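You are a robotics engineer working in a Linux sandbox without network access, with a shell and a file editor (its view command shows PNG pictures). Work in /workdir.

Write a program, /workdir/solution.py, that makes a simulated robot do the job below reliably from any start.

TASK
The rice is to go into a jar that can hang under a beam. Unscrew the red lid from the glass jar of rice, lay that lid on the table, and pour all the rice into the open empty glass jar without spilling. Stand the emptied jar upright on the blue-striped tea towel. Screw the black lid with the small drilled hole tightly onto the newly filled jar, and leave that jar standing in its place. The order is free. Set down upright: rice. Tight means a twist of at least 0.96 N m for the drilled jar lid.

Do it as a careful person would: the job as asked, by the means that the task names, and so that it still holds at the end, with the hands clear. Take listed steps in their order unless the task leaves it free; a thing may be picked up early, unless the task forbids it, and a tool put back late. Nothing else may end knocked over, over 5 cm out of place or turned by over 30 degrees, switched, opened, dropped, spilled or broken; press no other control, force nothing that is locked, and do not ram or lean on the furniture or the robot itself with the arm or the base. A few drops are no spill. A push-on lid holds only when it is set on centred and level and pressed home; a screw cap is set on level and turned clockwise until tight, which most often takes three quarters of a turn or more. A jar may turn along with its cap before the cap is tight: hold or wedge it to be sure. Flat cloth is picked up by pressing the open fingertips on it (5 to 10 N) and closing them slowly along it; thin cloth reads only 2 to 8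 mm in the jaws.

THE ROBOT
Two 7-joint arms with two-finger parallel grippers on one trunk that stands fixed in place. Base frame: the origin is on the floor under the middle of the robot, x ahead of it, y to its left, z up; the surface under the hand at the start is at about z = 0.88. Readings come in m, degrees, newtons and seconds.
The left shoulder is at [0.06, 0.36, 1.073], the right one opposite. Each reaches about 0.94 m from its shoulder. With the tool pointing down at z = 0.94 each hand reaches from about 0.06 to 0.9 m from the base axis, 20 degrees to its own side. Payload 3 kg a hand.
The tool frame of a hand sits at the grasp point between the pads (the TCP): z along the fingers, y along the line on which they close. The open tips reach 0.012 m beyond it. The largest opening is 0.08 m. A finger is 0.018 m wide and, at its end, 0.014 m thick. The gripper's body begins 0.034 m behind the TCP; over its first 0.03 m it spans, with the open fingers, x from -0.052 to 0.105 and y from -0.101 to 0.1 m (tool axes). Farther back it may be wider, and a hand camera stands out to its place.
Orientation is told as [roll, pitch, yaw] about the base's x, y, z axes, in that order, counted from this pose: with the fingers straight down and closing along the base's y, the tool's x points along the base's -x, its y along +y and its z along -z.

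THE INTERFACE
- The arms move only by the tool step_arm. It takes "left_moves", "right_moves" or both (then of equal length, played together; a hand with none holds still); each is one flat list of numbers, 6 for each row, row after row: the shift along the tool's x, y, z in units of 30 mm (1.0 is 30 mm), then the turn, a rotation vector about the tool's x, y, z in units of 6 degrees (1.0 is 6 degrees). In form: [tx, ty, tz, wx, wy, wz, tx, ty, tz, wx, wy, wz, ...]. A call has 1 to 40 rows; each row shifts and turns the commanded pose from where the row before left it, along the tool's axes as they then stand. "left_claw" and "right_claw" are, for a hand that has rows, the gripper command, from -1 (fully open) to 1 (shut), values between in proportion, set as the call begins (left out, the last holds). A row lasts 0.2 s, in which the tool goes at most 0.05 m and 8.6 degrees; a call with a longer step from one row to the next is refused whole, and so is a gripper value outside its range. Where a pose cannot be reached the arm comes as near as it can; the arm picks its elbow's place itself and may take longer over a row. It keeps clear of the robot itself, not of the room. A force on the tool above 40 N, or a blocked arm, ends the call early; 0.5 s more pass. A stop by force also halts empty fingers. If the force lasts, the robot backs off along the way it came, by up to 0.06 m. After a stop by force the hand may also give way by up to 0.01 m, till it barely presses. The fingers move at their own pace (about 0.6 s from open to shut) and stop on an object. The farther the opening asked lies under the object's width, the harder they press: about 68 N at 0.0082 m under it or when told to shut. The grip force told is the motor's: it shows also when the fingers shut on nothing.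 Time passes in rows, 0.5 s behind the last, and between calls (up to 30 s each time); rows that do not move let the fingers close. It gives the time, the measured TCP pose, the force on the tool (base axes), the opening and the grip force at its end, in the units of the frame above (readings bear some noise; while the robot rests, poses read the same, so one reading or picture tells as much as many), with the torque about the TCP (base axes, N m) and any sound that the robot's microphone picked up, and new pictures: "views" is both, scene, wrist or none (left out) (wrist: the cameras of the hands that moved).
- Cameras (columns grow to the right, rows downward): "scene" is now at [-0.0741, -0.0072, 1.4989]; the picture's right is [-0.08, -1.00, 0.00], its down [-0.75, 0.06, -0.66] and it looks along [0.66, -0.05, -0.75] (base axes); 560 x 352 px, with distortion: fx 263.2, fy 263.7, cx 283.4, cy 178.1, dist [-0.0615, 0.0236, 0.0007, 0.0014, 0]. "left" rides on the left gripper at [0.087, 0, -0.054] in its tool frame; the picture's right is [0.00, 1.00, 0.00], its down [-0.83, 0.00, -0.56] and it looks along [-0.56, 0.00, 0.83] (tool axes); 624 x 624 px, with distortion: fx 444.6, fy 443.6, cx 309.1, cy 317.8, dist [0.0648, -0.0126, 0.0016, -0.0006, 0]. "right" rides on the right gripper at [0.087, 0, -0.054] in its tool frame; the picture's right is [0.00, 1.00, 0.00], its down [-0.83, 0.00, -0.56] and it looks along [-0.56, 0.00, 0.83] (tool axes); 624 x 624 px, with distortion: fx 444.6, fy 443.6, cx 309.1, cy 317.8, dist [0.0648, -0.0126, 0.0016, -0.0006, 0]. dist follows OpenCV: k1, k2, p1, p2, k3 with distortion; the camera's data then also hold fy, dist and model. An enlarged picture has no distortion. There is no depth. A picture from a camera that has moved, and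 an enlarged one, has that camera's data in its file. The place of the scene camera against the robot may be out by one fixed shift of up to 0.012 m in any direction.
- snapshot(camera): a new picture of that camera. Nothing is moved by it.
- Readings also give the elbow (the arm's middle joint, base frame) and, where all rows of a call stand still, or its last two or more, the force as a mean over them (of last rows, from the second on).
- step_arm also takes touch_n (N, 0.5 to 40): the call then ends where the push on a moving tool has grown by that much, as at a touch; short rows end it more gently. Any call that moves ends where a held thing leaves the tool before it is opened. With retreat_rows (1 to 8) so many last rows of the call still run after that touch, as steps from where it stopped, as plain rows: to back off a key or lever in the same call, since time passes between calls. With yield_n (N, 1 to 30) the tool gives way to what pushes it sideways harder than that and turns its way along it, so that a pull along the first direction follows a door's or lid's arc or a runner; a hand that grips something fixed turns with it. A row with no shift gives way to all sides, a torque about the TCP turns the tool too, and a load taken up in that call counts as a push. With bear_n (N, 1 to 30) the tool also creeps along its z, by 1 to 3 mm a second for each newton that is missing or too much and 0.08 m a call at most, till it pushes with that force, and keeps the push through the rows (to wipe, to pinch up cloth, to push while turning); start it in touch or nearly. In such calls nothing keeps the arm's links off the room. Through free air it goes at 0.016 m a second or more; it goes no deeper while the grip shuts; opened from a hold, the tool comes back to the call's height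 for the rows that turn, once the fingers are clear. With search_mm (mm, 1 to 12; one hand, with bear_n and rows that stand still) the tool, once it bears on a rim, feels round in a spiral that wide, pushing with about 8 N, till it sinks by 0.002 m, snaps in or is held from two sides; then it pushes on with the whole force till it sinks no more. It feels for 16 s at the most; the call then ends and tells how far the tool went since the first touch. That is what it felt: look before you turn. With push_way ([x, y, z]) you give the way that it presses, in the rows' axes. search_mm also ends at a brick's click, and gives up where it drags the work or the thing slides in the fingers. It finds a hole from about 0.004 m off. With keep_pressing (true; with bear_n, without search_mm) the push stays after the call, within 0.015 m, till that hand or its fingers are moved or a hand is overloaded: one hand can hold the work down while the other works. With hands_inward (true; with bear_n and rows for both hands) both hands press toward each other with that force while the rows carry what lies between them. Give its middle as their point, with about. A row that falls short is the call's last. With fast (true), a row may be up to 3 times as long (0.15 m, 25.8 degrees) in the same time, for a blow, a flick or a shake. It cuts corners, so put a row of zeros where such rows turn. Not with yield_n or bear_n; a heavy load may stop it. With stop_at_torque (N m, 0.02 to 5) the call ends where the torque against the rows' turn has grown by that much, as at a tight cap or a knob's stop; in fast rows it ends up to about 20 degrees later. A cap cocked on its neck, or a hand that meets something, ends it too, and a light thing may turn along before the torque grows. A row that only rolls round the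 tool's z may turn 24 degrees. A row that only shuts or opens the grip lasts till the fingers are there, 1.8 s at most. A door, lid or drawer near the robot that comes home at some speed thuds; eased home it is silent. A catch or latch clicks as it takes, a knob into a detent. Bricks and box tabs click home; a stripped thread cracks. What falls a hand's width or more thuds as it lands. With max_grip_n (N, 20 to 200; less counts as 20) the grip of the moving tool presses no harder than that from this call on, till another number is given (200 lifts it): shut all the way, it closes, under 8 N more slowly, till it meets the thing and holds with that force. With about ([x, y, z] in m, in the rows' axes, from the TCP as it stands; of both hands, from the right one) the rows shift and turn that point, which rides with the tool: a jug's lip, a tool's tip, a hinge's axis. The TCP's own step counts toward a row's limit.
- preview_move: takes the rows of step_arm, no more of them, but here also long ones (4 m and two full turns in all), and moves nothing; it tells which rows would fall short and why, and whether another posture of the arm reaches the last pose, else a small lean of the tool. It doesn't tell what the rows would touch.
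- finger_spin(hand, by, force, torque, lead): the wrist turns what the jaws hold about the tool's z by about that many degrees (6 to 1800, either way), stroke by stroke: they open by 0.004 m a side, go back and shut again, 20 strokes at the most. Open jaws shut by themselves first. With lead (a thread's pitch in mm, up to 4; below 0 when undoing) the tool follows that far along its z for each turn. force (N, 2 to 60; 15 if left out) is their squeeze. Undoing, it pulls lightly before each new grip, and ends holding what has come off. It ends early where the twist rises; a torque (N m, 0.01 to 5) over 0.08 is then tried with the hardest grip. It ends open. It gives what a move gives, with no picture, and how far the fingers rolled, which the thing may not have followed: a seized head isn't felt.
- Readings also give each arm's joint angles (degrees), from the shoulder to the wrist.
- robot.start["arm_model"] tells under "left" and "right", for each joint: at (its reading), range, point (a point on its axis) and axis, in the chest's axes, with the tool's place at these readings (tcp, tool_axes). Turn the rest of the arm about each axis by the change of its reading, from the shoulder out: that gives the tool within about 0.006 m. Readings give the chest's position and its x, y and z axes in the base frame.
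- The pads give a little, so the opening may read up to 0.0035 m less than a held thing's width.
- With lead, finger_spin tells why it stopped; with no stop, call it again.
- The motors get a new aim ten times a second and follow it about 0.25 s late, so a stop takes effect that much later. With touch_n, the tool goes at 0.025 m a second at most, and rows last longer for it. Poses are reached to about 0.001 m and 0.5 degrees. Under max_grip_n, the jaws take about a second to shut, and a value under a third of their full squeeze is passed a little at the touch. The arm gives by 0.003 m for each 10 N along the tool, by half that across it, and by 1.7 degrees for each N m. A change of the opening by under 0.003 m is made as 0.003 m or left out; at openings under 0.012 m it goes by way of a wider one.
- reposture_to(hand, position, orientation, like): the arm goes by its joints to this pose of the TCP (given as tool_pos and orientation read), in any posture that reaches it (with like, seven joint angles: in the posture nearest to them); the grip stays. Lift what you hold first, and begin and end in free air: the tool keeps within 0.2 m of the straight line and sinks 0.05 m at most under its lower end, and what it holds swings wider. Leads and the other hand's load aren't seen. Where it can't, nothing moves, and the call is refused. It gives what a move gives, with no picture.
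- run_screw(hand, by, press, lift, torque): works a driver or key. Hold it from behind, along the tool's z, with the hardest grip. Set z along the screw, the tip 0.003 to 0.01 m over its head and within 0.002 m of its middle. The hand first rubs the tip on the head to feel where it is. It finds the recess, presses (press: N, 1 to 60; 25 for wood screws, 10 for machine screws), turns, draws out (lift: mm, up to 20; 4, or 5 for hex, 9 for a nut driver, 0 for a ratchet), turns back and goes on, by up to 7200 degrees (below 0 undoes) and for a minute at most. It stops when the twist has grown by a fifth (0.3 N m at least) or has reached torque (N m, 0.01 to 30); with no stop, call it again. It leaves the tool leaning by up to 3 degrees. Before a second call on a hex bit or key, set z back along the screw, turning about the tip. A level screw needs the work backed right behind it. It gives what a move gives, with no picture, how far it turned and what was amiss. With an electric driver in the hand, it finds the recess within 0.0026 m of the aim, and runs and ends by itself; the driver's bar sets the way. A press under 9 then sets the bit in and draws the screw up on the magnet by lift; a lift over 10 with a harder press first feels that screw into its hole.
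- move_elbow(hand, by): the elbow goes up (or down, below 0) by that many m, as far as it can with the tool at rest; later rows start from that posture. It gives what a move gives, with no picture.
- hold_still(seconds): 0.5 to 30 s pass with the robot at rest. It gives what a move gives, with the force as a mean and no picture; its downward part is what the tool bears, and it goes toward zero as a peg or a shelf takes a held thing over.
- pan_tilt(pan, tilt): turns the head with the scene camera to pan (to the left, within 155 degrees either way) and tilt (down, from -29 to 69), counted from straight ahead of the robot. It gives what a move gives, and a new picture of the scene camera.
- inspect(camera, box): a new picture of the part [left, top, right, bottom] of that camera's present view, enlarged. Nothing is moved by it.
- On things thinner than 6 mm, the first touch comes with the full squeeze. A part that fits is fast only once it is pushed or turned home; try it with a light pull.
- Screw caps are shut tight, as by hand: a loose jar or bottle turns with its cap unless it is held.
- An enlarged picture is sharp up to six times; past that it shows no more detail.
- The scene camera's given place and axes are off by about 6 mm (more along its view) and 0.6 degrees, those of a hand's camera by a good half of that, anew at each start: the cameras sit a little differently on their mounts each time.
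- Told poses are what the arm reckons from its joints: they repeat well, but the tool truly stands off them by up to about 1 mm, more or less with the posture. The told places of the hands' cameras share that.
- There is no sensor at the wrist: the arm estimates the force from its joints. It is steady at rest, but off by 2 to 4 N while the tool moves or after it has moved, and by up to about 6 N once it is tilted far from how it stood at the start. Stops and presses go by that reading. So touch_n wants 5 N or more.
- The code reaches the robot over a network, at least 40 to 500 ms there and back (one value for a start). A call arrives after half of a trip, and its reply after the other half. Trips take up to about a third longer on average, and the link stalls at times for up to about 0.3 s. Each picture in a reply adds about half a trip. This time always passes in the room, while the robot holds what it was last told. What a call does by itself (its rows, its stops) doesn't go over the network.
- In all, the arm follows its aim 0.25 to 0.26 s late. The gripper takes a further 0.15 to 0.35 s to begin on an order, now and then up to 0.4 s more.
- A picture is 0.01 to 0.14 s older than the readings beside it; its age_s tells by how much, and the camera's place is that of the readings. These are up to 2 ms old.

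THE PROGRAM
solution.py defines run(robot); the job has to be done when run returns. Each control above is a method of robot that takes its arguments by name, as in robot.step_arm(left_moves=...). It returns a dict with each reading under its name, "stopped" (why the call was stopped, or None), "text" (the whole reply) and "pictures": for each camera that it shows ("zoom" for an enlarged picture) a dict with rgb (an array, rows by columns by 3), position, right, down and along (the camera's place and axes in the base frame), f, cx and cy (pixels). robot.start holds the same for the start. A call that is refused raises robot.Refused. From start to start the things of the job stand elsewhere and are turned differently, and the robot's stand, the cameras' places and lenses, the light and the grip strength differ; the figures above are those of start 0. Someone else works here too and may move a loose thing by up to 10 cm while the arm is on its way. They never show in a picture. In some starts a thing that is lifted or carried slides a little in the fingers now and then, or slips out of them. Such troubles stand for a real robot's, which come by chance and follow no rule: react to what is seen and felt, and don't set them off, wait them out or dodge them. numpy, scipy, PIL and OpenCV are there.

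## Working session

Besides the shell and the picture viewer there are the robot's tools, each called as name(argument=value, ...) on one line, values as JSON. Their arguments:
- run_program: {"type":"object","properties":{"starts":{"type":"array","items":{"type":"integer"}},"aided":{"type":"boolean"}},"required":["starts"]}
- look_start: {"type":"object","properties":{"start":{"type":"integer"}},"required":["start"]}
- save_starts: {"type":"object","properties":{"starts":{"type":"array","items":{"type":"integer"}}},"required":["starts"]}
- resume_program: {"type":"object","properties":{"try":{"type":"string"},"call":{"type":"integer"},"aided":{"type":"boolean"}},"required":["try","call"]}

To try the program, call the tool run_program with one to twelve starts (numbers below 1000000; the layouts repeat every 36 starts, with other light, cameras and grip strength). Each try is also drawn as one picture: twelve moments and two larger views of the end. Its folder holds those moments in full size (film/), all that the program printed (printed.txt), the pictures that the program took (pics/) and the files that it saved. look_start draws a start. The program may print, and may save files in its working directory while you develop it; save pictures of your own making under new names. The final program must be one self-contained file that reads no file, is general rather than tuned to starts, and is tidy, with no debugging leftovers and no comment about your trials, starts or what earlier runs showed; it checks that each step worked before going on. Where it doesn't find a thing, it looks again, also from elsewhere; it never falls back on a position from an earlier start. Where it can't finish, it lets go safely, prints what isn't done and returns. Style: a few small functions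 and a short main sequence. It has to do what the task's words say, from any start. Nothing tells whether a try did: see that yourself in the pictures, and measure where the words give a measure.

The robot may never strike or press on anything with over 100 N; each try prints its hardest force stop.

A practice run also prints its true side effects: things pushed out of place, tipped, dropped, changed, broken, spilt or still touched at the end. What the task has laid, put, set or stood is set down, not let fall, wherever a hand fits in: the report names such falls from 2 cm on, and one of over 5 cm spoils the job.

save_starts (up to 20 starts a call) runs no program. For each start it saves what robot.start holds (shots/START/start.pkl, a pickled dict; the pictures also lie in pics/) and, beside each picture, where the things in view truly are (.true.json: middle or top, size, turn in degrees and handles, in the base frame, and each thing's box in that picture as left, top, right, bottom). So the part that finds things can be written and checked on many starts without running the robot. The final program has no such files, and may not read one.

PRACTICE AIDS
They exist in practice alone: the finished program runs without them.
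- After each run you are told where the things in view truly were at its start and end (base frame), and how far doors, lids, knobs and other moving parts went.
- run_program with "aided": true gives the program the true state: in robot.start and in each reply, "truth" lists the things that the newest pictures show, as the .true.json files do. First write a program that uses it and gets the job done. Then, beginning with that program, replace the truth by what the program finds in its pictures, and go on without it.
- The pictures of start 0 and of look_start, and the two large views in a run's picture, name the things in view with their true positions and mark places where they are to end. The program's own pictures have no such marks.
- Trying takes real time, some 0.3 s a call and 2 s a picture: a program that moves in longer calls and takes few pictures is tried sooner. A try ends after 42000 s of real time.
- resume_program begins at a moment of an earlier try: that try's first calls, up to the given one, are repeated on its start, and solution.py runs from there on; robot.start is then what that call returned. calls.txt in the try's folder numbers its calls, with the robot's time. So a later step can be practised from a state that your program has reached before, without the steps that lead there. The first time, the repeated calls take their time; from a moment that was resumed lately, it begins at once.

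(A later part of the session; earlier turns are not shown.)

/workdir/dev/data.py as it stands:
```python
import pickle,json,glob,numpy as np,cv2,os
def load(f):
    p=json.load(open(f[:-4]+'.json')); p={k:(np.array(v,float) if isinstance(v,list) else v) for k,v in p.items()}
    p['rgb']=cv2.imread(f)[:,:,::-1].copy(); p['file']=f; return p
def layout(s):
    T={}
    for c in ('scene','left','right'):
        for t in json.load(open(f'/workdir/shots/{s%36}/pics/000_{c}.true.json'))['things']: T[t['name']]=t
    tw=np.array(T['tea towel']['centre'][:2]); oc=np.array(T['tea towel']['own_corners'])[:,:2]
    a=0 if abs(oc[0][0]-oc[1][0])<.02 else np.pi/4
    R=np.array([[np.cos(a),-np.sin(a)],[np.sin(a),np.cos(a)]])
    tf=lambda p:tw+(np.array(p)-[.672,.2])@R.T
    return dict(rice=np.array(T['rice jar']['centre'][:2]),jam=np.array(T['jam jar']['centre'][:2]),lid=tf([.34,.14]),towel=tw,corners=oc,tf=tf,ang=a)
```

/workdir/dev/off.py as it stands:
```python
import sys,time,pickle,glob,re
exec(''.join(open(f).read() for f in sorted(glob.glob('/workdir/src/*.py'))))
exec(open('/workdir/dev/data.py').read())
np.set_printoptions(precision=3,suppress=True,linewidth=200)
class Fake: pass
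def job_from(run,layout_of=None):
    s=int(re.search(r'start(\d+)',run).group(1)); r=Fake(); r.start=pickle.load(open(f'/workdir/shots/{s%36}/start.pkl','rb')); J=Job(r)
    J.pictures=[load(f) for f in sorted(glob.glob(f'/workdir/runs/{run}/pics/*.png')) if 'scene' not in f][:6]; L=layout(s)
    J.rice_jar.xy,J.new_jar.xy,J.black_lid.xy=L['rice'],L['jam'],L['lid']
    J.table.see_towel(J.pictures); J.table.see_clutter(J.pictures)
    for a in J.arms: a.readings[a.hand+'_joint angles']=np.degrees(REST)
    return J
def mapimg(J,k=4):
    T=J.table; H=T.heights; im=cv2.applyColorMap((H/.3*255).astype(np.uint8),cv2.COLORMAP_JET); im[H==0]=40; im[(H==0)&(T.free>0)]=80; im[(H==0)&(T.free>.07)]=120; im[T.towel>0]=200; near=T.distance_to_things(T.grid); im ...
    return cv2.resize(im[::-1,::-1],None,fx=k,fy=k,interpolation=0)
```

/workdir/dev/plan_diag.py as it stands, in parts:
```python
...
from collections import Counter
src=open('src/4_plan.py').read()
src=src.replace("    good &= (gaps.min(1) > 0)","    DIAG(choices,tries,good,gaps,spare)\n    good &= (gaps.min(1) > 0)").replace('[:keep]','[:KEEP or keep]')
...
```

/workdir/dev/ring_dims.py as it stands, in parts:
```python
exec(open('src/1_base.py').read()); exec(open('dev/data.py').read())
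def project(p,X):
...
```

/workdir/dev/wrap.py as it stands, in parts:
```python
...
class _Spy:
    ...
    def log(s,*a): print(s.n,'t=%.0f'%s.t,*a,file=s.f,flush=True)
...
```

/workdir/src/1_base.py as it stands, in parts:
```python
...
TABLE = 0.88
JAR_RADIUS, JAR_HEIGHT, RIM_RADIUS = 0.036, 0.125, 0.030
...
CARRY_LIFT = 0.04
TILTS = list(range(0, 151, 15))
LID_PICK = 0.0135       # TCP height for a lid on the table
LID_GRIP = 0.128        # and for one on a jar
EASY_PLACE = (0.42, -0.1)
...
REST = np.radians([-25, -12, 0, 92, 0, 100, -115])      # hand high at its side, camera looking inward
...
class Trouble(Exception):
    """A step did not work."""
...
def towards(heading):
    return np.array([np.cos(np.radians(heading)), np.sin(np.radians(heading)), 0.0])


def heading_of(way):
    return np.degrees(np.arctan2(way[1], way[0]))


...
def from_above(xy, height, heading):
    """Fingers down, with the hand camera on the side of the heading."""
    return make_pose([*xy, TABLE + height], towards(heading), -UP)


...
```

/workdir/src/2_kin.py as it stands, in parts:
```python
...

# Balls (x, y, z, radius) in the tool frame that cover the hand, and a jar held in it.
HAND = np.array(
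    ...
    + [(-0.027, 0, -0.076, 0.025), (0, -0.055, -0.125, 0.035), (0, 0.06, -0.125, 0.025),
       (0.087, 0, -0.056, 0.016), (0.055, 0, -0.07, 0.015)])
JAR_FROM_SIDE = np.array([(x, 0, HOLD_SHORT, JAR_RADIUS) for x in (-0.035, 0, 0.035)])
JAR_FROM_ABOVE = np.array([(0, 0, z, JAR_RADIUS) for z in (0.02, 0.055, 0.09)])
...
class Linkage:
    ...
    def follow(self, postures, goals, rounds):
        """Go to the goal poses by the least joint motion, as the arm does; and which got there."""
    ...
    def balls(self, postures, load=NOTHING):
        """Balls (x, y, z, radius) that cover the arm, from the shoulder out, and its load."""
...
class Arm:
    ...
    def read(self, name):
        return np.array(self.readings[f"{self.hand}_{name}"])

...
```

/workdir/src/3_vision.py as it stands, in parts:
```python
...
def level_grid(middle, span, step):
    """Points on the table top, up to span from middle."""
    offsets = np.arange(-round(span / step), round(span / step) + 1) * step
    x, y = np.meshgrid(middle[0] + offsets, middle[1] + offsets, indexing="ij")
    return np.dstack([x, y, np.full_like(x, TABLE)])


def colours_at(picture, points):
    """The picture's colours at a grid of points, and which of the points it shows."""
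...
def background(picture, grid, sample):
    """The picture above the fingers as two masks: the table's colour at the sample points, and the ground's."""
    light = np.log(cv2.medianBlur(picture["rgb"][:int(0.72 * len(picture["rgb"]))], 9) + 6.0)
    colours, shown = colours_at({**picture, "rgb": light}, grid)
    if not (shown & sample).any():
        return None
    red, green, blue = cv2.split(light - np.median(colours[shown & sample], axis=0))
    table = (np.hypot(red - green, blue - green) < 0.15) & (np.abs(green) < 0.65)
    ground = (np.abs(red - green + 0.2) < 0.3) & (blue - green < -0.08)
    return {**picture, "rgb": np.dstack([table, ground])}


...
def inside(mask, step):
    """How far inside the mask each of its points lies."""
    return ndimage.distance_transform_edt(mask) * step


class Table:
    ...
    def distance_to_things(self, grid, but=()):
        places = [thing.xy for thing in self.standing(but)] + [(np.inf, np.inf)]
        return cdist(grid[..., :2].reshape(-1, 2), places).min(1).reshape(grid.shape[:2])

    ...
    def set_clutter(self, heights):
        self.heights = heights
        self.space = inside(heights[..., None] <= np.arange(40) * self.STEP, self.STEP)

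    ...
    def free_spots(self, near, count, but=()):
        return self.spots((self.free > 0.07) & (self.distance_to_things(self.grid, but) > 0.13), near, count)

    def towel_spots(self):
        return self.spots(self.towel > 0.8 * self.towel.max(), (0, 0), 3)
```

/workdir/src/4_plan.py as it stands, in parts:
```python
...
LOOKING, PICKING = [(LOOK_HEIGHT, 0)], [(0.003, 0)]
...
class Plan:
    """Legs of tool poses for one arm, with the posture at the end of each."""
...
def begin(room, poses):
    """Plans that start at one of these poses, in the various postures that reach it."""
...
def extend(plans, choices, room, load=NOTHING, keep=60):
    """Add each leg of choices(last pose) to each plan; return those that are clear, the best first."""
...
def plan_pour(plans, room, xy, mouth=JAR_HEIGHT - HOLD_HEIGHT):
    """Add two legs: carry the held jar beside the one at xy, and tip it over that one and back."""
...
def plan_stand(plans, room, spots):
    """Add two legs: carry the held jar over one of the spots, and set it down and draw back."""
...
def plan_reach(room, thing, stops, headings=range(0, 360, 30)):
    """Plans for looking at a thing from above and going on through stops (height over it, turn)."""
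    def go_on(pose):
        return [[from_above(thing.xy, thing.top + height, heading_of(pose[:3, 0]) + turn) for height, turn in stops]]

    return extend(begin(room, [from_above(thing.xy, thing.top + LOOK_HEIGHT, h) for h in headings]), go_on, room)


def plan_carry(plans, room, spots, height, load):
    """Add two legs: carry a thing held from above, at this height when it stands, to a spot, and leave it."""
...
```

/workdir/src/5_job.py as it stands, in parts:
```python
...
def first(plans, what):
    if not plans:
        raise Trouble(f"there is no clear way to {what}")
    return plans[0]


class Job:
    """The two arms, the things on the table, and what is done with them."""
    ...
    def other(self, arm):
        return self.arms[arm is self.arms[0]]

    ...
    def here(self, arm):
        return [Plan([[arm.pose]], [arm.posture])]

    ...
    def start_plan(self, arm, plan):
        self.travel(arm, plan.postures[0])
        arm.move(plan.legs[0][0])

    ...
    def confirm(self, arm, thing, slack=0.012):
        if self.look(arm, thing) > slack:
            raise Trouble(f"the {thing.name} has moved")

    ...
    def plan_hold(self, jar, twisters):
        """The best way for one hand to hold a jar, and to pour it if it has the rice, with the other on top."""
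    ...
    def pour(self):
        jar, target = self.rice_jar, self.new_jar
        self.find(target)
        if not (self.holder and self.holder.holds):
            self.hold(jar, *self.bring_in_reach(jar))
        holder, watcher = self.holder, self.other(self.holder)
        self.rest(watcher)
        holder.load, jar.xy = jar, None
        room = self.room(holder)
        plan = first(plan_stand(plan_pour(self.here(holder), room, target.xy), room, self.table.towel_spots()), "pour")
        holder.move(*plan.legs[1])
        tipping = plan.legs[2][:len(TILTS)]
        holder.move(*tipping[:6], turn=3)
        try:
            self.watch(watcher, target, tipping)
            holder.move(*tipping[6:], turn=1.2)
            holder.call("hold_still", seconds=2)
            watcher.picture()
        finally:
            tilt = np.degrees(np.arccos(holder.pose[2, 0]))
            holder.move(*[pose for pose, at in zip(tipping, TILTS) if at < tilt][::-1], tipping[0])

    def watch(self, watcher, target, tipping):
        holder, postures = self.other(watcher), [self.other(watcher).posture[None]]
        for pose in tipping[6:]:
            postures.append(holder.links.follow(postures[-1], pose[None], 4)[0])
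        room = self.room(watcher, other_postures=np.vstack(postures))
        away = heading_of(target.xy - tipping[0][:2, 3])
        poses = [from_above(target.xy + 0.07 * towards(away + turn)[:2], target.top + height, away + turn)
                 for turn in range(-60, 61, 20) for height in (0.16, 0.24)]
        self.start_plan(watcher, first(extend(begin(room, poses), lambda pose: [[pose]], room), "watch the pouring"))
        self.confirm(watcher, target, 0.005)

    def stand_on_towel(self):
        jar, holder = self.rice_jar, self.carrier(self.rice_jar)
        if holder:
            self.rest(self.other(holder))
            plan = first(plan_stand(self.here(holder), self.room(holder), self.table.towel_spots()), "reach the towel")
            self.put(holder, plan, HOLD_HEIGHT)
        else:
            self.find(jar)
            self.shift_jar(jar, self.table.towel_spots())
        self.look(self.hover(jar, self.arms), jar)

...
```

```bash
cd /workdir && cut -c1-200 runs/014_start23/log.txt | head -60; python3 - <<'E'
exec(open('dev/off.py').read())
for r in ('013_start23','012_start0','012_start49','012_start54','012_start64'):
    J=job_from(r); L=layout(int(r.split('start')[1])); near=J.table.distance_to_things(J.table.grid); out=r
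    for p in J.pictures[2:]:
        light=np.log(cv2.medianBlur(p['rgb'][:449],9)+6.); q={**p,'rgb':light}; c,sh=colours_at(q,J.table.grid); m=sh&(near>.05)&(near<.1)
        if not m.any(): continue
        ref=np.median(c[m],0); c,sh=colours_at(q,np.array([[[*L['tf']((.54,-.21)),.925]]]))
        d=c[0,0]-ref
        if sh[0,0]: out+=' timber %.2f %.2f %.2f'%(d[0]-d[1],d[2]-d[1],d[1])
        if '45' in str(np.degrees(L['ang'])):
            g=level_grid((.35,-.35),.1,.01); c,sh=colours_at(q,g)
            if sh.sum()>50: d=c[sh]-ref; out+=' gnd r%s b%s'%(np.percentile(d[:,0]-d[:,1],[5,50,95]).round(2),np.percentile(d[:,2]-d[:,1],[5,50,95]).round(2))
    print(out)
E
```

```text
0 t=0 look_round
0 t=0 survey 
22 t=36 calibrate left black lid
29 t=54   look left black lid [0.34   0.1395] shift 0.5 match 0.58 err [-0.  -0.5]
31 t=57   look left black lid [0.341  0.1405] shift 1.4 match 0.58 err [1.  0.5]
33 t=61   look left black lid [0.3385 0.1395] shift 2.7 match 0.57 err [-1.5 -0.5]
33 t=61   camera_error [0.5689 1.3942]
33 t=61 calibrate right rice jar
45 t=80   look right rice jar [ 0.3785 -0.2553] shift 1.8 match 0.65 err [ 2.5 -0.3]
47 t=84   look right rice jar [ 0.377  -0.2533] shift 2.5 match 0.76 err [1.  1.7]
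49 t=88   look right rice jar [ 0.377  -0.2573] shift 4.0 match 0.65 err [ 1.  -2.3]
49 t=88   camera_error [-1.1777 -2.0554]
58 t=104   look left rice jar [ 0.3759 -0.2533] shift 2.0 match 0.69 err [-0.1  1.7]
66 t=119   look right black lid [0.3405 0.1398] shift 1.4 match 0.61 err [ 0.5 -0.2]
70 t=126   look right second jar [0.3552 0.026 ] shift 4.1 match 0.64 err [ 0.2 -1. ]
70 t=126 unscrew
70 t=126 find second jar
70 t=126   plan_hold second jar [0.3552 0.026 ] ('right', 165, np.float64(3.0), np.float64(4.0)) 3s
70 t=126 find rice jar
70 t=126   plan_hold rice jar [ 0.3759 -0.2533] ('left', -30, np.float64(22.6), np.float64(4.5)) 5s
70 t=126 hold rice jar left  
79 t=151   look left rice jar [ 0.3779 -0.2563] shift 3.6 match 0.62 err [ 1.9 -1.3]
86 t=162   look right rice jar [ 0.3759 -0.2553] shift 2.2 match 0.73 err [-0.1 -0.3]
89 t=168   look right rice jar [ 0.3759 -0.2553] shift 0.0 match 0.76 err [-0.1 -0.3]
101 t=193    right {'touch_n': 8} [0.3754, -0.2558, 1.0109] F [1.1, -1.3, -2.1] Tz 0.05 -0.78 w 0.068 g 67.9 ght hand): the force on the tool changed by as much as was asked; the commanded pose now l
107 t=206    moved jar lid [0.377, -0.255, 1.017] tilt 0  in left [73 -1  5] in right [1 0 3]
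107 t=206    right {'touch_n': 8} [0.376, -0.2548, 1.0198] F [0.8, -0.1, -1.7] Tz -0.21 -0.99 w 0.0673 g 67.6 
108 t=208    moved jar lid [0.376, -0.255, 1.142] tilt 0  in right [0 0 3]
109 t=208   look right rice jar [ 0.3759 -0.2563] shift 1.0 match 0.59 err [-0.1 -0.3]
109 t=208 lay_lid
109 t=208 put right  
110 t=214    moved jar lid [0.328, -0.58, 1.143] tilt 0  in right [0 1 3]
111 t=224    moved jar lid [0.328, -0.58, 0.916] tilt 0  in right [ 1 -1  3]
111 t=224    right {'touch_n': 15} [0.3278, -0.579, 0.9186] F [0.6, 0.4, 0.1] Tz -0.05 -0.94 w 0.0673 g 67.6 
112 t=227    moved jar lid [0.328, -0.58, 0.889] tilt 0  in right [0 0 3]
112 t=227    right {'touch_n': 6} [0.3278, -0.5794, 0.8921] F [1.1, 0.6, -1.2] Tz 0.25 -0.95 w 0.0673 g 67.5 ight hand): the force on the tool changed by as much as was asked; the commanded pose now 
113 t=229    right {'touch_n': 6} [0.3279, -0.5793, 0.8921] F [0.8, 1.0, -1.5] Tz 0.07 -0.95 w 0.0673 g 67.4 ght hand): the force on the tool changed by as much as was asked; the commanded pose now l
114 t=231    moved jar lid [0.328, -0.58, 0.885] tilt 0  in right [0 0 7]
116 t=233   look right red lid [ 0.3274 -0.5798] shift 0.7 match 0.58 err [-0.6  0.2]
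116 t=233 pour
116 t=233 find second jar
120 t=246    moved rice jar [0.448, -0.028, 0.983] tilt 1  in left [1 0 4]
121 t=252    moved rice jar [0.43, -0.016, 1.039] tilt 75  in left [1 0 4]
121 t=252 watch right second jar 
121 t=252   !! watch there is no clear way to watch the pouring
122 t=256    moved rice jar [0.449, -0.028, 0.983] tilt 0  in left [1 0 4]
122 t=256   !! pour there is no clear way to watch the pouring
122 t=256 withdraw
122 t=256 pour
122 t=256 find second jar
124 t=264    moved rice jar [0.429, -0.016, 1.04] tilt 75  in left [1 0 5]
124 t=264 watch right second jar 
124 t=264   !! watch there is no clear way to watch the pouring
125 t=268    moved rice jar [0.448, -0.028, 0.983] tilt 0  in left [1 0 4]
125 t=268   !! pour there is no clear way to watch the pouring
125 t=268 withdraw
125 t=268 pour
125 t=268 find second jar
127 t=277    moved rice jar [0.43, -0.016, 1.039] tilt 74  in left [1 0 4]
127 t=277 watch right second jar 
013_start23 timber 0.13 -0.31 0.31 timber 0.08 -0.29 0.32 timber 0.09 -0.30 0.43
012_start0 timber 0.08 -0.33 0.42 timber 0.09 -0.32 0.28
012_start49 gnd r[-0.17 -0.13 -0.03] b[-0.28 -0.12  0.09] gnd r[-0.14 -0.11 -0.06] b[-0.26 -0.21 -0.13]
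012_start54 gnd r[-0.17 -0.13 -0.1 ] b[-0.24 -0.18  0.11] gnd r[-0.14 -0.1  -0.04] b[-0.25 -0.21 -0.15]
012_start64 gnd r[-0.18 -0.13 -0.04] b[-0.28 -0.14  0.08] gnd r[-0.14 -0.11 -0.04] b[-0.25 -0.21 -0.13]
```

```bash
cd /workdir && python3 - <<'E'
s=open('src/3_vision.py').read()
s=s.replace("ground = (np.abs(red - green + 0.2) < 0.3) & (blue - green < -0.08)","ground = (red - green > -0.45) & (red - green < -0.02) & (blue - green < -0.08)")
open('src/3_vision.py','w').write(s)
s=open('src/4_plan.py').read()
s+='''def plan_watch(room, thing, blockers):
    """Plans that start where the hand camera sees most of a thing's top past the blocking balls."""
    edge = np.array([[*thing.xy, TABLE + thing.top] + RIM_RADIUS * towards(h) for h in range(0, 360, 30)])

    def shown(pose):
        sight = np.linspace(edge, np.tile((pose @ [*CAMERA, 1])[:3], (len(edge), 1)), 20)
        return np.all(np.linalg.norm(sight[:, :, None] - blockers[:, :3], axis=-1) > blockers[:, 3], axis=(0, 2)).mean()

    poses = [from_above(thing.xy + out * towards(heading)[:2], thing.top + height, heading)
             for heading in range(0, 360, 20) for height, out in ((0.15, 0.06), (0.15, 0.14), (0.25, 0.1), (0.25, 0.22))]
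    plans = begin(room, poses)
    for plan in plans:
        plan.cost = 20 * (1 - shown(plan.legs[0][0]))
    return extend([plan for plan in plans if plan.cost < 8], lambda pose: [[pose]], room)


'''
open('src/4_plan.py','w').write(s)
s=open('src/2_kin.py').read()
s=s.replace("# Balls (x","CAMERA = (0.087, 0, -0.054)\n# Balls (x").replace("(0.087, 0, -0.056, 0.016)","(*CAMERA, 0.016)")
open('src/2_kin.py','w').write(s)
s=open('src/5_job.py').read()
a=s.index('    def watch('); b=s.index('    def stand_on_towel')
s=s[:a]+'''    def plan_view(self, watcher, target, pour):
        """How the free hand can watch the target while the other follows a plan to pour into it."""
        links, postures = self.other(watcher).links, [pour.postures[1][None]]
        for pose in pour.legs[2][:len(TILTS)]:
            postures.append(links.follow(postures[-1], pose[None], 4)[0])
        room = self.room(watcher, other_postures=np.vstack(postures[LAST_LOOK:]))
        return plan_watch(room, target, links.balls(postures[LAST_LOOK], JAR_FROM_SIDE)[0])

'''+s[b:]
s=s.replace('''        plan = first(plan_stand(plan_pour(self.here(holder), room, target.xy), room, self.table.towel_spots()), "pour")
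''','''        plans = plan_stand(plan_pour(self.here(holder), room, target.xy), room, self.table.towel_spots())
        plan, view = first(((plan, view) for plan in plans for view in self.plan_view(watcher, target, plan)), "pour")
''').replace("tipping[:6]","tipping[:LAST_LOOK]").replace("tipping[6:]","tipping[LAST_LOOK:]").replace('''            self.watch(watcher, target, tipping)
''','''            self.start_plan(watcher, view)
            self.confirm(watcher, target, 0.006)
''').replace('''    if not plans:
        raise Trouble(f"there is no clear way to {what}")
    return plans[0]
''','''    for plan in plans:
        return plan
    raise Trouble(f"there is no clear way to {what}")
''')
open('src/5_job.py','w').write(s)
s=open('src/1_base.py').read()
s=s.replace("TILTS = list(range(0, 151, 15))\n","TILTS = list(range(0, 151, 15))\nLAST_LOOK = 5           # so many of those tilts are safe before the rice runs\n")
open('src/1_base.py','w').write(s)
E
cat > dev/plan_all.py <<'E'
exec(open('/workdir/dev/off.py').read())
def job_synth(s):
    r=Fake(); r.start=pickle.load(open(f'/workdir/shots/{s}/start.pkl','rb')); J=Job(r); L=layout(s); T=J.table
    J.rice_jar.xy,J.new_jar.xy,J.black_lid.xy=L['rice'],L['jam'],L['lid']
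    a=L['ang']; R=np.array([[np.cos(a),-np.sin(a)],[np.sin(a),np.cos(a)]]); p=(T.grid[...,:2]-L['towel'])@R+[.672,.2]; H=np.zeros(p.shape[:2])
    box=lambda cx,cy,hx,hy:(abs(p[...,0]-cx)<hx)&(abs(p[...,1]-cy)<hy)
    for cx,cy,hx,hy,h in ((.54,-.21,.055,.105,.1),(.53,-.4,.05,.05,.05),(.56,-.586,.08,.08,.27),(.78,-.22,.06,.11,.08)): H[box(cx,cy,hx,hy)]=h
    T.set_clutter(H); tw=box(.672,.21,.18,.115); T.towel=inside(tw,.01); T.free=inside((H==0)&~tw&box(.57,-.15,.4,.49),.01)
    for a in J.arms: a.readings[a.hand+'_joint angles']=np.degrees(REST)
    return J
if __name__=='__main__':
  for s in map(int,sys.argv[1:]):
    J=job_synth(s); t=time.time(); out=f'{s:2d}'
    for jar in (J.new_jar,J.rice_jar):
        w=J.plan_hold(jar,J.arms)
        if not w:
            home=jar.xy
            for i,jar.xy in enumerate(J.table.free_spots(EASY_PLACE,8,[jar])):
                w=J.plan_hold(jar,J.arms)
                if w: break
            spot=jar.xy; jar.xy=home; ok=[a.hand[0]+'%.0f'%p.cost for a in J.arms for room in [J.room(a,[jar],[REST])] for p in plan_carry(plan_reach(room,jar,PICKING),room,[spot],.119,JAR_FROM_ABOVE)[:1]]; jar.xy=spot
            out+=f' MOVE{i} {spot} {ok}'
        out+=' | '+('%s az %4d %4.1f %3.1f'%(w[0].hand[0],heading_of(w[1].legs[0][0][:3,2]),w[1].cost,w[2].cost) if w else 'NONE')
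    if w:
        holder=w[0]; J.rice_jar.xy=None; room=J.room(holder); plans=plan_stand(plan_pour([Plan([w[1].legs[1][-1:]],[w[1].postures[1]])],room,J.new_jar.xy),room,J.table.towel_spots())
        for i,p in enumerate(plans):
            v=J.plan_view(J.other(holder),J.new_jar,p)
            if v: break
        out+=' view %d/%d %s'%(i,len(plans),v and '%.1f'%v[0].cost)+' top z %.2f %.2f'%tuple(max(q[2,3] for q in p.legs[k])-.942 for k in (1,3))
    print(out,'%.0fs'%(time.time()-t),flush=True)
E
export OMP_NUM_THREADS=1; (python3 dev/plan_all.py $(seq 0 17) > /tmp/a.txt 2>&1 & python3 dev/plan_all.py $(seq 18 35) > /tmp/b.txt 2>&1; wait); cat /tmp/a.txt /tmp/b.txt
```

```text
 0 | l az  180  3.2 5.4 MOVE0 [ 0.42 -0.1 ] ['r6'] | l az -120 22.2 4.0 view 0/12 0.1 top z 0.04 0.04 11s
 1 | r az  -30  3.2 4.3 | l az  -45 26.0 5.4 view 0/5 0.0 top z 0.15 0.15 6s
 2 | l az -149  2.9 4.2 | r az  119 26.9 4.2 view 0/1 0.0 top z 0.15 0.15 5s
 3 | l az    0  2.9 4.2 | l az    0 23.1 4.1 view 0/6 0.4 top z 0.04 0.15 6s
 4 | r az  119  4.1 4.1 | l az  -14 24.9 4.2 view 0/4 0.0 top z 0.15 0.15 11s
 5 | r az  -14  3.0 4.2 | l az  -30 24.5 4.8 view 0/3 0.0 top z 0.04 0.15 9s
 6 | r az  -14  3.3 4.3 | l az    0 24.9 5.2 view 0/3 0.0 top z 0.04 0.15 8s
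 7 | r az    0  3.0 4.1 | l az  -90 21.6 4.5 view 0/13 0.0 top z 0.15 0.04 12s
 8 | l az -105  2.8 4.1 | l az -135 23.5 4.5 view 0/10 0.0 top z 0.15 0.04 7s
 9 | l az -149  3.6 4.1 | l az -105 21.4 4.7 view 0/8 0.0 top z 0.15 0.04 8s
10 | r az  -30  3.0 4.2 | l az  -14 22.8 4.4 view 0/6 0.0 top z 0.04 0.15 7s
11 | l az -165  3.6 4.1 | l az  -75 25.2 4.4 view 0/14 0.0 top z 0.15 0.04 6s
12 | r az  -59  3.7 6.2 MOVE0 [ 0.42 -0.1 ] ['r4'] | l az  -30 24.9 4.1 view 0/8 0.0 top z 0.15 0.04 10s
13 | r az   59  2.9 4.1 MOVE0 [ 0.49 -0.08] ['r2'] | l az    0 23.1 4.4 view 0/9 0.0 top z 0.15 0.04 13s
14 | r az    0  3.2 4.2 | l az  -45 24.6 5.6 view 0/4 0.2 top z 0.04 0.15 8s
15 | r az  -14  3.3 4.2 | l az  -45 24.8 7.9 view 0/4 0.0 top z 0.04 0.15 8s
16 | r az  -59  5.8 4.9 | l az  -59 29.3 7.9 view 0/7 0.0 top z 0.04 0.15 4s
17 | l az -165  3.7 4.2 | l az  -45 25.4 4.6 view 0/2 0.0 top z 0.04 0.15 6s
18 MOVE0 [0.43 0.05] ['r2'] | r az  -14  2.8 4.2 | l az -105 22.9 3.9 view 0/12 0.0 top z 0.04 0.04 14s
19 | l az -120  3.9 4.1 | r az   14 29.4 4.1 view 0/4 0.1 top z 0.04 0.04 9s
20 | l az -135  2.9 4.1 | l az  -30 26.7 4.2 view 0/3 0.0 top z 0.15 0.15 6s
21 | r az  -45  3.5 4.3 | r az  -59 27.2 7.8 view 0/8 0.0 top z 0.04 0.15 5s
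22 | r az  180  4.2 4.4 | r az   90 28.8 4.1 view 0/7 0.0 top z 0.15 0.04 6s
23 | l az -165  3.6 4.2 | l az  -30 23.7 4.7 view 0/3 0.1 top z 0.04 0.15 9s
24 | r az   14  3.0 4.7 | l az  -14 23.3 4.6 view 0/5 1.2 top z 0.04 0.15 9s
25 | l az -105  2.8 4.1 | l az -105 21.0 8.6 view 0/11 0.0 top z 0.15 0.04 9s
26 | l az -165  3.3 4.3 | l az  -45 27.6 8.1 view 0/1 0.0 top z 0.04 0.15 6s
27 | r az  -30  3.1 4.3 | l az  -45 25.7 5.5 view 0/6 0.0 top z 0.15 0.15 7s
28 | l az    0  2.9 4.4 | l az   14 22.8 4.1 view 0/13 0.2 top z 0.04 0.15 8s
29 | r az    0  3.5 4.2 | l az  -14 23.1 4.1 view 0/3 0.2 top z 0.04 0.15 8s
30 | l az -135  2.8 4.1 | l az  -90 21.6 6.1 view 0/16 0.0 top z 0.15 0.04 6s
31 | l az  -14  2.8 4.3 | l az   14 23.9 5.6 view 0/7 0.0 top z 0.04 0.15 9s
32 | r az  119  3.7 4.2 | l az -105 21.9 3.9 view 0/11 0.1 top z 0.04 0.04 9s
33 | l az -105  4.4 4.5 | r az  -45 26.2 4.9 view 0/4 0.0 top z 0.04 0.15 8s
34 | r az  165  5.3 4.7 | l az  -14 24.7 4.5 view 0/4 0.1 top z 0.15 0.15 6s
35 | l az -149  3.0 4.1 | r az  119 25.6 4.5 view 0/3 0.0 top z 0.15 0.04 5s
```

```bash
cd /workdir && wc -l src/*.py dev/*.py
```

```text
  125 src/1_base.py
  150 src/2_kin.py
  180 src/3_vision.py
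  155 src/4_plan.py
  350 src/5_job.py
   13 dev/data.py
   40 dev/kin0.py
   48 dev/lib0.py
   18 dev/mont.py
   15 dev/off.py
   30 dev/plan_all.py
   17 dev/plan_diag.py
   26 dev/plan_test.py
   10 dev/post.py
   20 dev/ring_dims.py
   17 dev/t1.py
   18 dev/t2.py
    3 dev/t3.py
    9 dev/t4.py
   19 dev/t5.py
   12 dev/t6.py
   12 dev/tile.py
   19 dev/vis_test.py
   58 dev/wrap.py
 1364 total
```

```bash
cd /workdir && cat src/1_base.py src/2_kin.py
```

```text
"""Refill the rice into the empty jar, close that jar and stand the emptied one on the towel.

One hand holds a jar from the side while the other looks and works from above.
Poses are 4x4 matrices in the base frame, heights are counted from the table top,
and headings are degrees about the vertical.
"""
import contextlib
import warnings
from dataclasses import dataclass

import cv2
import numpy as np
from scipy import ndimage
from scipy.spatial.distance import cdist
from scipy.spatial.transform import Rotation

TABLE = 0.88
JAR_RADIUS, JAR_HEIGHT, RIM_RADIUS = 0.036, 0.125, 0.030
LID_RADIUS, LID_HEIGHT, CLOSED_HEIGHT = 0.0335, 0.011, 0.127
HOLD_HEIGHT = 0.062     # where the side hand takes a jar
HOLD_SHORT = 0.004      # its TCP stays this far short of the jar's axis
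LOOK_HEIGHT = 0.14      # TCP over a thing while the hand camera measures it
STANDOFF = 0.07         # the side hand comes down this far behind a jar
CARRY_LIFT = 0.04
TILTS = list(range(0, 151, 15))
LAST_LOOK = 5           # so many of those tilts are safe before the rice runs
LID_PICK = 0.0135       # TCP height for a lid on the table
LID_GRIP = 0.128        # and for one on a jar
EASY_PLACE = (0.42, -0.1)
ATTEMPTS = 3
STROKE = 28             # degrees each way that the two hands leave each other for twisting
TIGHT = 1.4             # N m, with a reserve over the 0.96 asked
REST = np.radians([-25, -12, 0, 92, 0, 100, -115])      # hand high at its side, camera looking inward
LOOKOUTS = np.radians([[50, -46, 0, 116, 0, 110, 50], [35, -15, 0, 92, 0, 105, 5]])
UP = np.array([0.0, 0.0, 1.0])


class Trouble(Exception):
    """A step did not work."""


@dataclass(eq=False)
class Thing:
    """A jar or lid, told by its round top."""
    name: str
    colour: str             # "red", "black" or "glass"
    top: float
    xy: np.ndarray = None   # None while it does not stand on the table


# ---------------------------------------------------------------- poses

def towards(heading):
    return np.array([np.cos(np.radians(heading)), np.sin(np.radians(heading)), 0.0])


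def heading_of(way):
    return np.degrees(np.arctan2(way[1], way[0]))


def make_pose(position, x, z):
    return np.vstack([np.column_stack([x, np.cross(z, x), z, position]), [0, 0, 0, 1]])


def from_above(xy, height, heading):
    """Fingers down, with the hand camera on the side of the heading."""
    return make_pose([*xy, TABLE + height], towards(heading), -UP)


def from_side(xy, heading, lift=0.0, back=0.0):
    """Fingers level along the heading, camera on top, round a jar at xy."""
    way = towards(heading)
    return make_pose([*xy, TABLE + HOLD_HEIGHT + lift] - (HOLD_SHORT + back) * way, UP, way)


def shifted(pose, by):
    moved = pose.copy()
    moved[:3, 3] += by
    return moved


def drawing_back(pose):
    """Poses that take an open hand off a thing: back along the fingers, then up."""
    back = shifted(pose, -STANDOFF * pose[:3, 2])
    return [back, shifted(back, max(0.07, TABLE + 0.22 - back[2, 3]) * UP)]


def pouring(xy, heading, side, tilt, mouth):
    """Side hand rolled so that its jar tips into the jar at xy; mouth is counted from the TCP."""
    way, angle = towards(heading + 90 * side), np.radians(tilt)
    before = np.interp(tilt, [0, 45, 75, 90], [0.075, 0.035, 0.016, 0.014])
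    over = np.interp(tilt, [0, 45, 75, 105], [CARRY_LIFT, 0.035, 0.018, 0.009])
    axis = UP * np.cos(angle) + way * np.sin(angle)
    to_lip = mouth * axis + LID_RADIUS * (way * np.cos(angle) - UP * np.sin(angle))
    lip = [*xy, TABLE + JAR_HEIGHT + over] - before * way
    return make_pose(lip - to_lip - HOLD_SHORT * towards(heading), axis, towards(heading))


def spin_between(first, last):
    return Rotation.from_matrix(last[..., :3, :3] @ np.swapaxes(first[..., :3, :3], -1, -2)).as_rotvec()


def blend(first, last, share):
    """The pose, or poses, that share of the way from first to last."""
    poses = first + share * (last - first)
    poses[..., :3, :3] = Rotation.from_rotvec(share * spin_between(first, last)).as_matrix() @ first[..., :3, :3]
    return poses


def shares(first, last, reach, turn):
    """Even shares of the way from first to last, in steps of at most reach m and turn degrees."""
    length = np.linalg.norm((last - first)[..., :3, 3], axis=-1).max()
    angle = np.degrees(np.linalg.norm(spin_between(first, last), axis=-1).max())
    count = int(max(length / reach, angle / turn)) + 1
    return np.arange(1, count + 1) / count


def ways(first, last):
    """Legs from one pose to another: straight, round either side, or over the top."""
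    across = towards(heading_of((last - first)[:3, 3]) + 90)
    early, late = blend(first, last, 0.3), blend(first, last, 0.7)
    legs = [[first, shifted(early, k * across), shifted(late, k * across), last] for k in (0, -0.12, 0.12)]
    return legs + [[first, shifted(first, 0.11 * UP), shifted(last, 0.11 * UP), last]]


# ---------------------------------------------------------------- arm model

CAMERA = (0.087, 0, -0.054)
# Balls (x, y, z, radius) in the tool frame that cover the hand, and a jar held in it.
HAND = np.array(
    [(0, y, z, 0.03) for y in (-0.072, -0.025, 0.025, 0.072) for z in (-0.062, -0.092)]
    + [(0, y, z, 0.012) for y in (-0.047, 0.047) for z in (0, -0.02)]
    + [(0, 0, z, 0.046) for z in (-0.15, -0.2, -0.245)]
    + [(-0.027, 0, -0.076, 0.025), (0, -0.055, -0.125, 0.035), (0, 0.06, -0.125, 0.025),
       (*CAMERA, 0.016), (0.055, 0, -0.07, 0.015)])
JAR_FROM_SIDE = np.array([(x, 0, HOLD_SHORT, JAR_RADIUS) for x in (-0.035, 0, 0.035)])
JAR_FROM_ABOVE = np.array([(0, 0, z, JAR_RADIUS) for z in (0.02, 0.055, 0.09)])
NOTHING = np.zeros((0, 4))


class Linkage:
    """Kinematics of one arm, for many postures (rows of seven angles, radians) at once."""

    def __init__(self, model, chest):
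        self.zero, self.limits = np.radians(model["at"]), np.radians(model["range"]).T
        self.points = np.add(model["point"], chest)
        self.axes = model["axis"] / np.linalg.norm(model["axis"], axis=1, keepdims=True)
        self.tool = make_pose(np.add(model["tcp"], chest), *np.array(model["tool_axes"])[::2])

    def forward(self, postures):
        """The tool poses, and a point and the axis of each joint."""
        frame, points, axes = np.tile(np.eye(4), (len(postures), 1, 1)), [], []
        for point, axis, angle in zip(self.points, self.axes, (postures - self.zero).T):
            points.append(frame[:, :3, :3] @ point + frame[:, :3, 3])
            axes.append(frame[:, :3, :3] @ axis)
            joint = np.tile(np.eye(4), (len(postures), 1, 1))
            joint[:, :3, :3] = Rotation.from_rotvec(np.outer(angle, axis)).as_matrix()
            joint[:, :3, 3] = point - joint[:, :3, :3] @ point
            frame = frame @ joint
        return frame @ self.tool, np.stack(points, 1), np.stack(axes, 1)

    def follow(self, postures, goals, rounds):
        """Go to the goal poses by the least joint motion, as the arm does; and which got there."""
        for _ in range(rounds):
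            poses, points, axes = self.forward(postures)
            miss = np.hstack([(goals - poses)[:, :3, 3], 0.3 * spin_between(poses, goals)])
            rates = np.concatenate([np.cross(axes, poses[:, None, :3, 3] - points), 0.3 * axes], 2)
            damped = rates.transpose(0, 2, 1) @ rates + 1e-4 * np.eye(6)
            change = (rates @ np.linalg.solve(damped, miss[..., None]))[..., 0]
            change /= np.maximum(1, np.abs(change).max(1, keepdims=True) / 0.4)
            postures = np.clip(postures + change, *self.limits)
        return postures, np.abs(miss).max(1) < 0.002

    def balls(self, postures, load=NOTHING):
        """Balls (x, y, z, radius) that cover the arm, from the shoulder out, and its load."""
        poses, points, axes = self.forward(postures)
        shoulder, upper, elbow, wrist = (points[:, joint] for joint in (1, 2, 3, 5))
        forearm = axes[:, 4] * np.sum(axes[:, 4] * (elbow - wrist), 1, keepdims=True)
        links = [(shoulder + k * (upper - shoulder), 0.085) for k in (0, 0.33, 0.66, 1)]
        links += [(elbow + k * axes[:, 3], 0.075) for k in (-0.04, 0.04)]
        links += [(wrist + k * forearm, 0.065) for k in (0.9, 0.7, 0.5)]
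        links += [(wrist + k * forearm + 0.075 * axes[:, 5], 0.055) for k in (0.4, 0.2, 0)]
        links += [(wrist, 0.06)]
        arm = np.stack([np.column_stack([centre, np.full(len(centre), r)]) for centre, r in links], 1)
        hand = np.tile(np.vstack([HAND, load]), (len(postures), 1, 1))
        hand[..., :3] = hand[..., :3] @ poses[:, :3, :3].transpose(0, 2, 1) + poses[:, None, :3, 3]
        return np.concatenate([arm, hand], 1)


class Arm:
    """One arm with its gripper and camera."""

    def __init__(self, robot, hand, readings):
        self.robot, self.hand, self.readings = robot, hand, readings
        self.links = Linkage(readings["arm_model"][hand], readings["chest position"])
        self.camera_error = np.zeros(2)     # along the tool's x and y
        self.load = None                    # the thing that it carries

    def read(self, name):
        return np.array(self.readings[f"{self.hand}_{name}"])

    @property
    def pose(self):
        axes = Rotation.from_euler("xyz", self.read("orientation"), degrees=True).as_matrix()
        return make_pose(self.read("tool_pos"), -axes[:, 0], -axes[:, 2])

    @property
    def posture(self):
        return np.radians(self.read("joint angles"))

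    @property
    def holds(self):
        """Whether the jaws are shut on something as wide as a jar or a lid."""
        return 0.055 < self.read("width") < 0.075

    def call(self, control, **arguments):
        """Run a control; return whether it ended at the touch or torque that was asked for."""
        reply = getattr(self.robot, control)(**arguments)
        self.readings.update(reply)
        if self.load and not self.holds:
            lost, self.load = self.load, None
            raise Trouble(f"the {lost.name} slipped out of the hand")
        if reply["stopped"] and "was asked" not in reply["stopped"] or "out of reach" in reply["text"]:
            raise Trouble(f"the {self.hand} arm did not get through: {reply['stopped'] or 'out of reach'}")
        return bool(reply["stopped"])

    def step(self, rows, **options):
        return any(self.call("step_arm", **{f"{self.hand}_moves": np.ravel(rows[i:i + 40]).tolist()}, **options)
                   for i in range(0, len(rows), 40))

    def move(self, *goals, reach=0.02, turn=5, **options):
        """Go straight from pose to pose, by at most reach m and turn degrees a row."""
        poses = [self.pose]
        for goal in goals:
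            poses += [blend(poses[-1], goal, share) for share in shares(poses[-1], goal, reach, turn)]
        changes = np.linalg.inv(poses[:-1]) @ poses[1:]
        turns = Rotation.from_matrix(changes[:, :3, :3]).as_rotvec(degrees=True)
        return self.step(np.hstack([changes[:, :3, 3] / 0.03, turns / 6]), **options)

    def grip(self, shut):
        if not shut:
            self.load = None
        self.step(np.zeros((5, 6)), **{f"{self.hand}_claw": 1 if shut else -1})
        if shut and not self.holds:
            raise Trouble(f"the {self.hand} hand shut on nothing")

    def touch_down(self, height):
        """Sink until something stops the hand, as expected with the TCP at about this height."""
        if self.pose[2, 3] > TABLE + height + 0.03:
            self.move(shifted(self.pose, (TABLE + height + 0.025 - self.pose[2, 3]) * UP), touch_n=15)
        for _ in range(6):
            before = self.pose
            if not self.move(shifted(before, (TABLE + height - 0.012 - before[2, 3]) * UP), reach=0.003, touch_n=6):
                break
            if before[2, 3] - self.pose[2, 3] < 0.0015:
                return self.pose[2, 3] - TABLE - height
        raise Trouble(f"the {self.hand} hand felt nothing under it")

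    def travel(self, goal, room):
        """Go by the joints to a posture, straight or by way of a higher one, whichever is clearest."""
        here, middle = self.posture, (self.posture + goal) / 2
        vias = [middle + np.radians([0, -lean, 0, -lean, 0, 0, 0]) for lean in (0, 12, 25)] + [REST, *LOOKOUTS]
        via = min(vias, key=lambda via: room.risk(np.vstack([np.linspace(here, via, 15), np.linspace(via, goal, 15)])))
        for first, last in ((here, via), (via, goal)):
            for posture in np.linspace(first, last, int(np.abs(last - first).max() / 0.8) + 2)[1:]:
                pose = self.links.forward(posture[None])[0][0]
                angles = Rotation.from_matrix(pose[:3, :3] * [-1, 1, -1]).as_euler("xyz", degrees=True)
                self.call("reposture_to", hand=self.hand, position=pose[:3, 3].tolist(),
                          orientation=angles.tolist(), like=np.degrees(posture).tolist())

    def picture(self):
        picture = self.robot.snapshot(camera=self.hand)["pictures"][self.hand]
        return {**picture, "position": picture["position"] - self.pose[:3, :2] @ self.camera_error}
```

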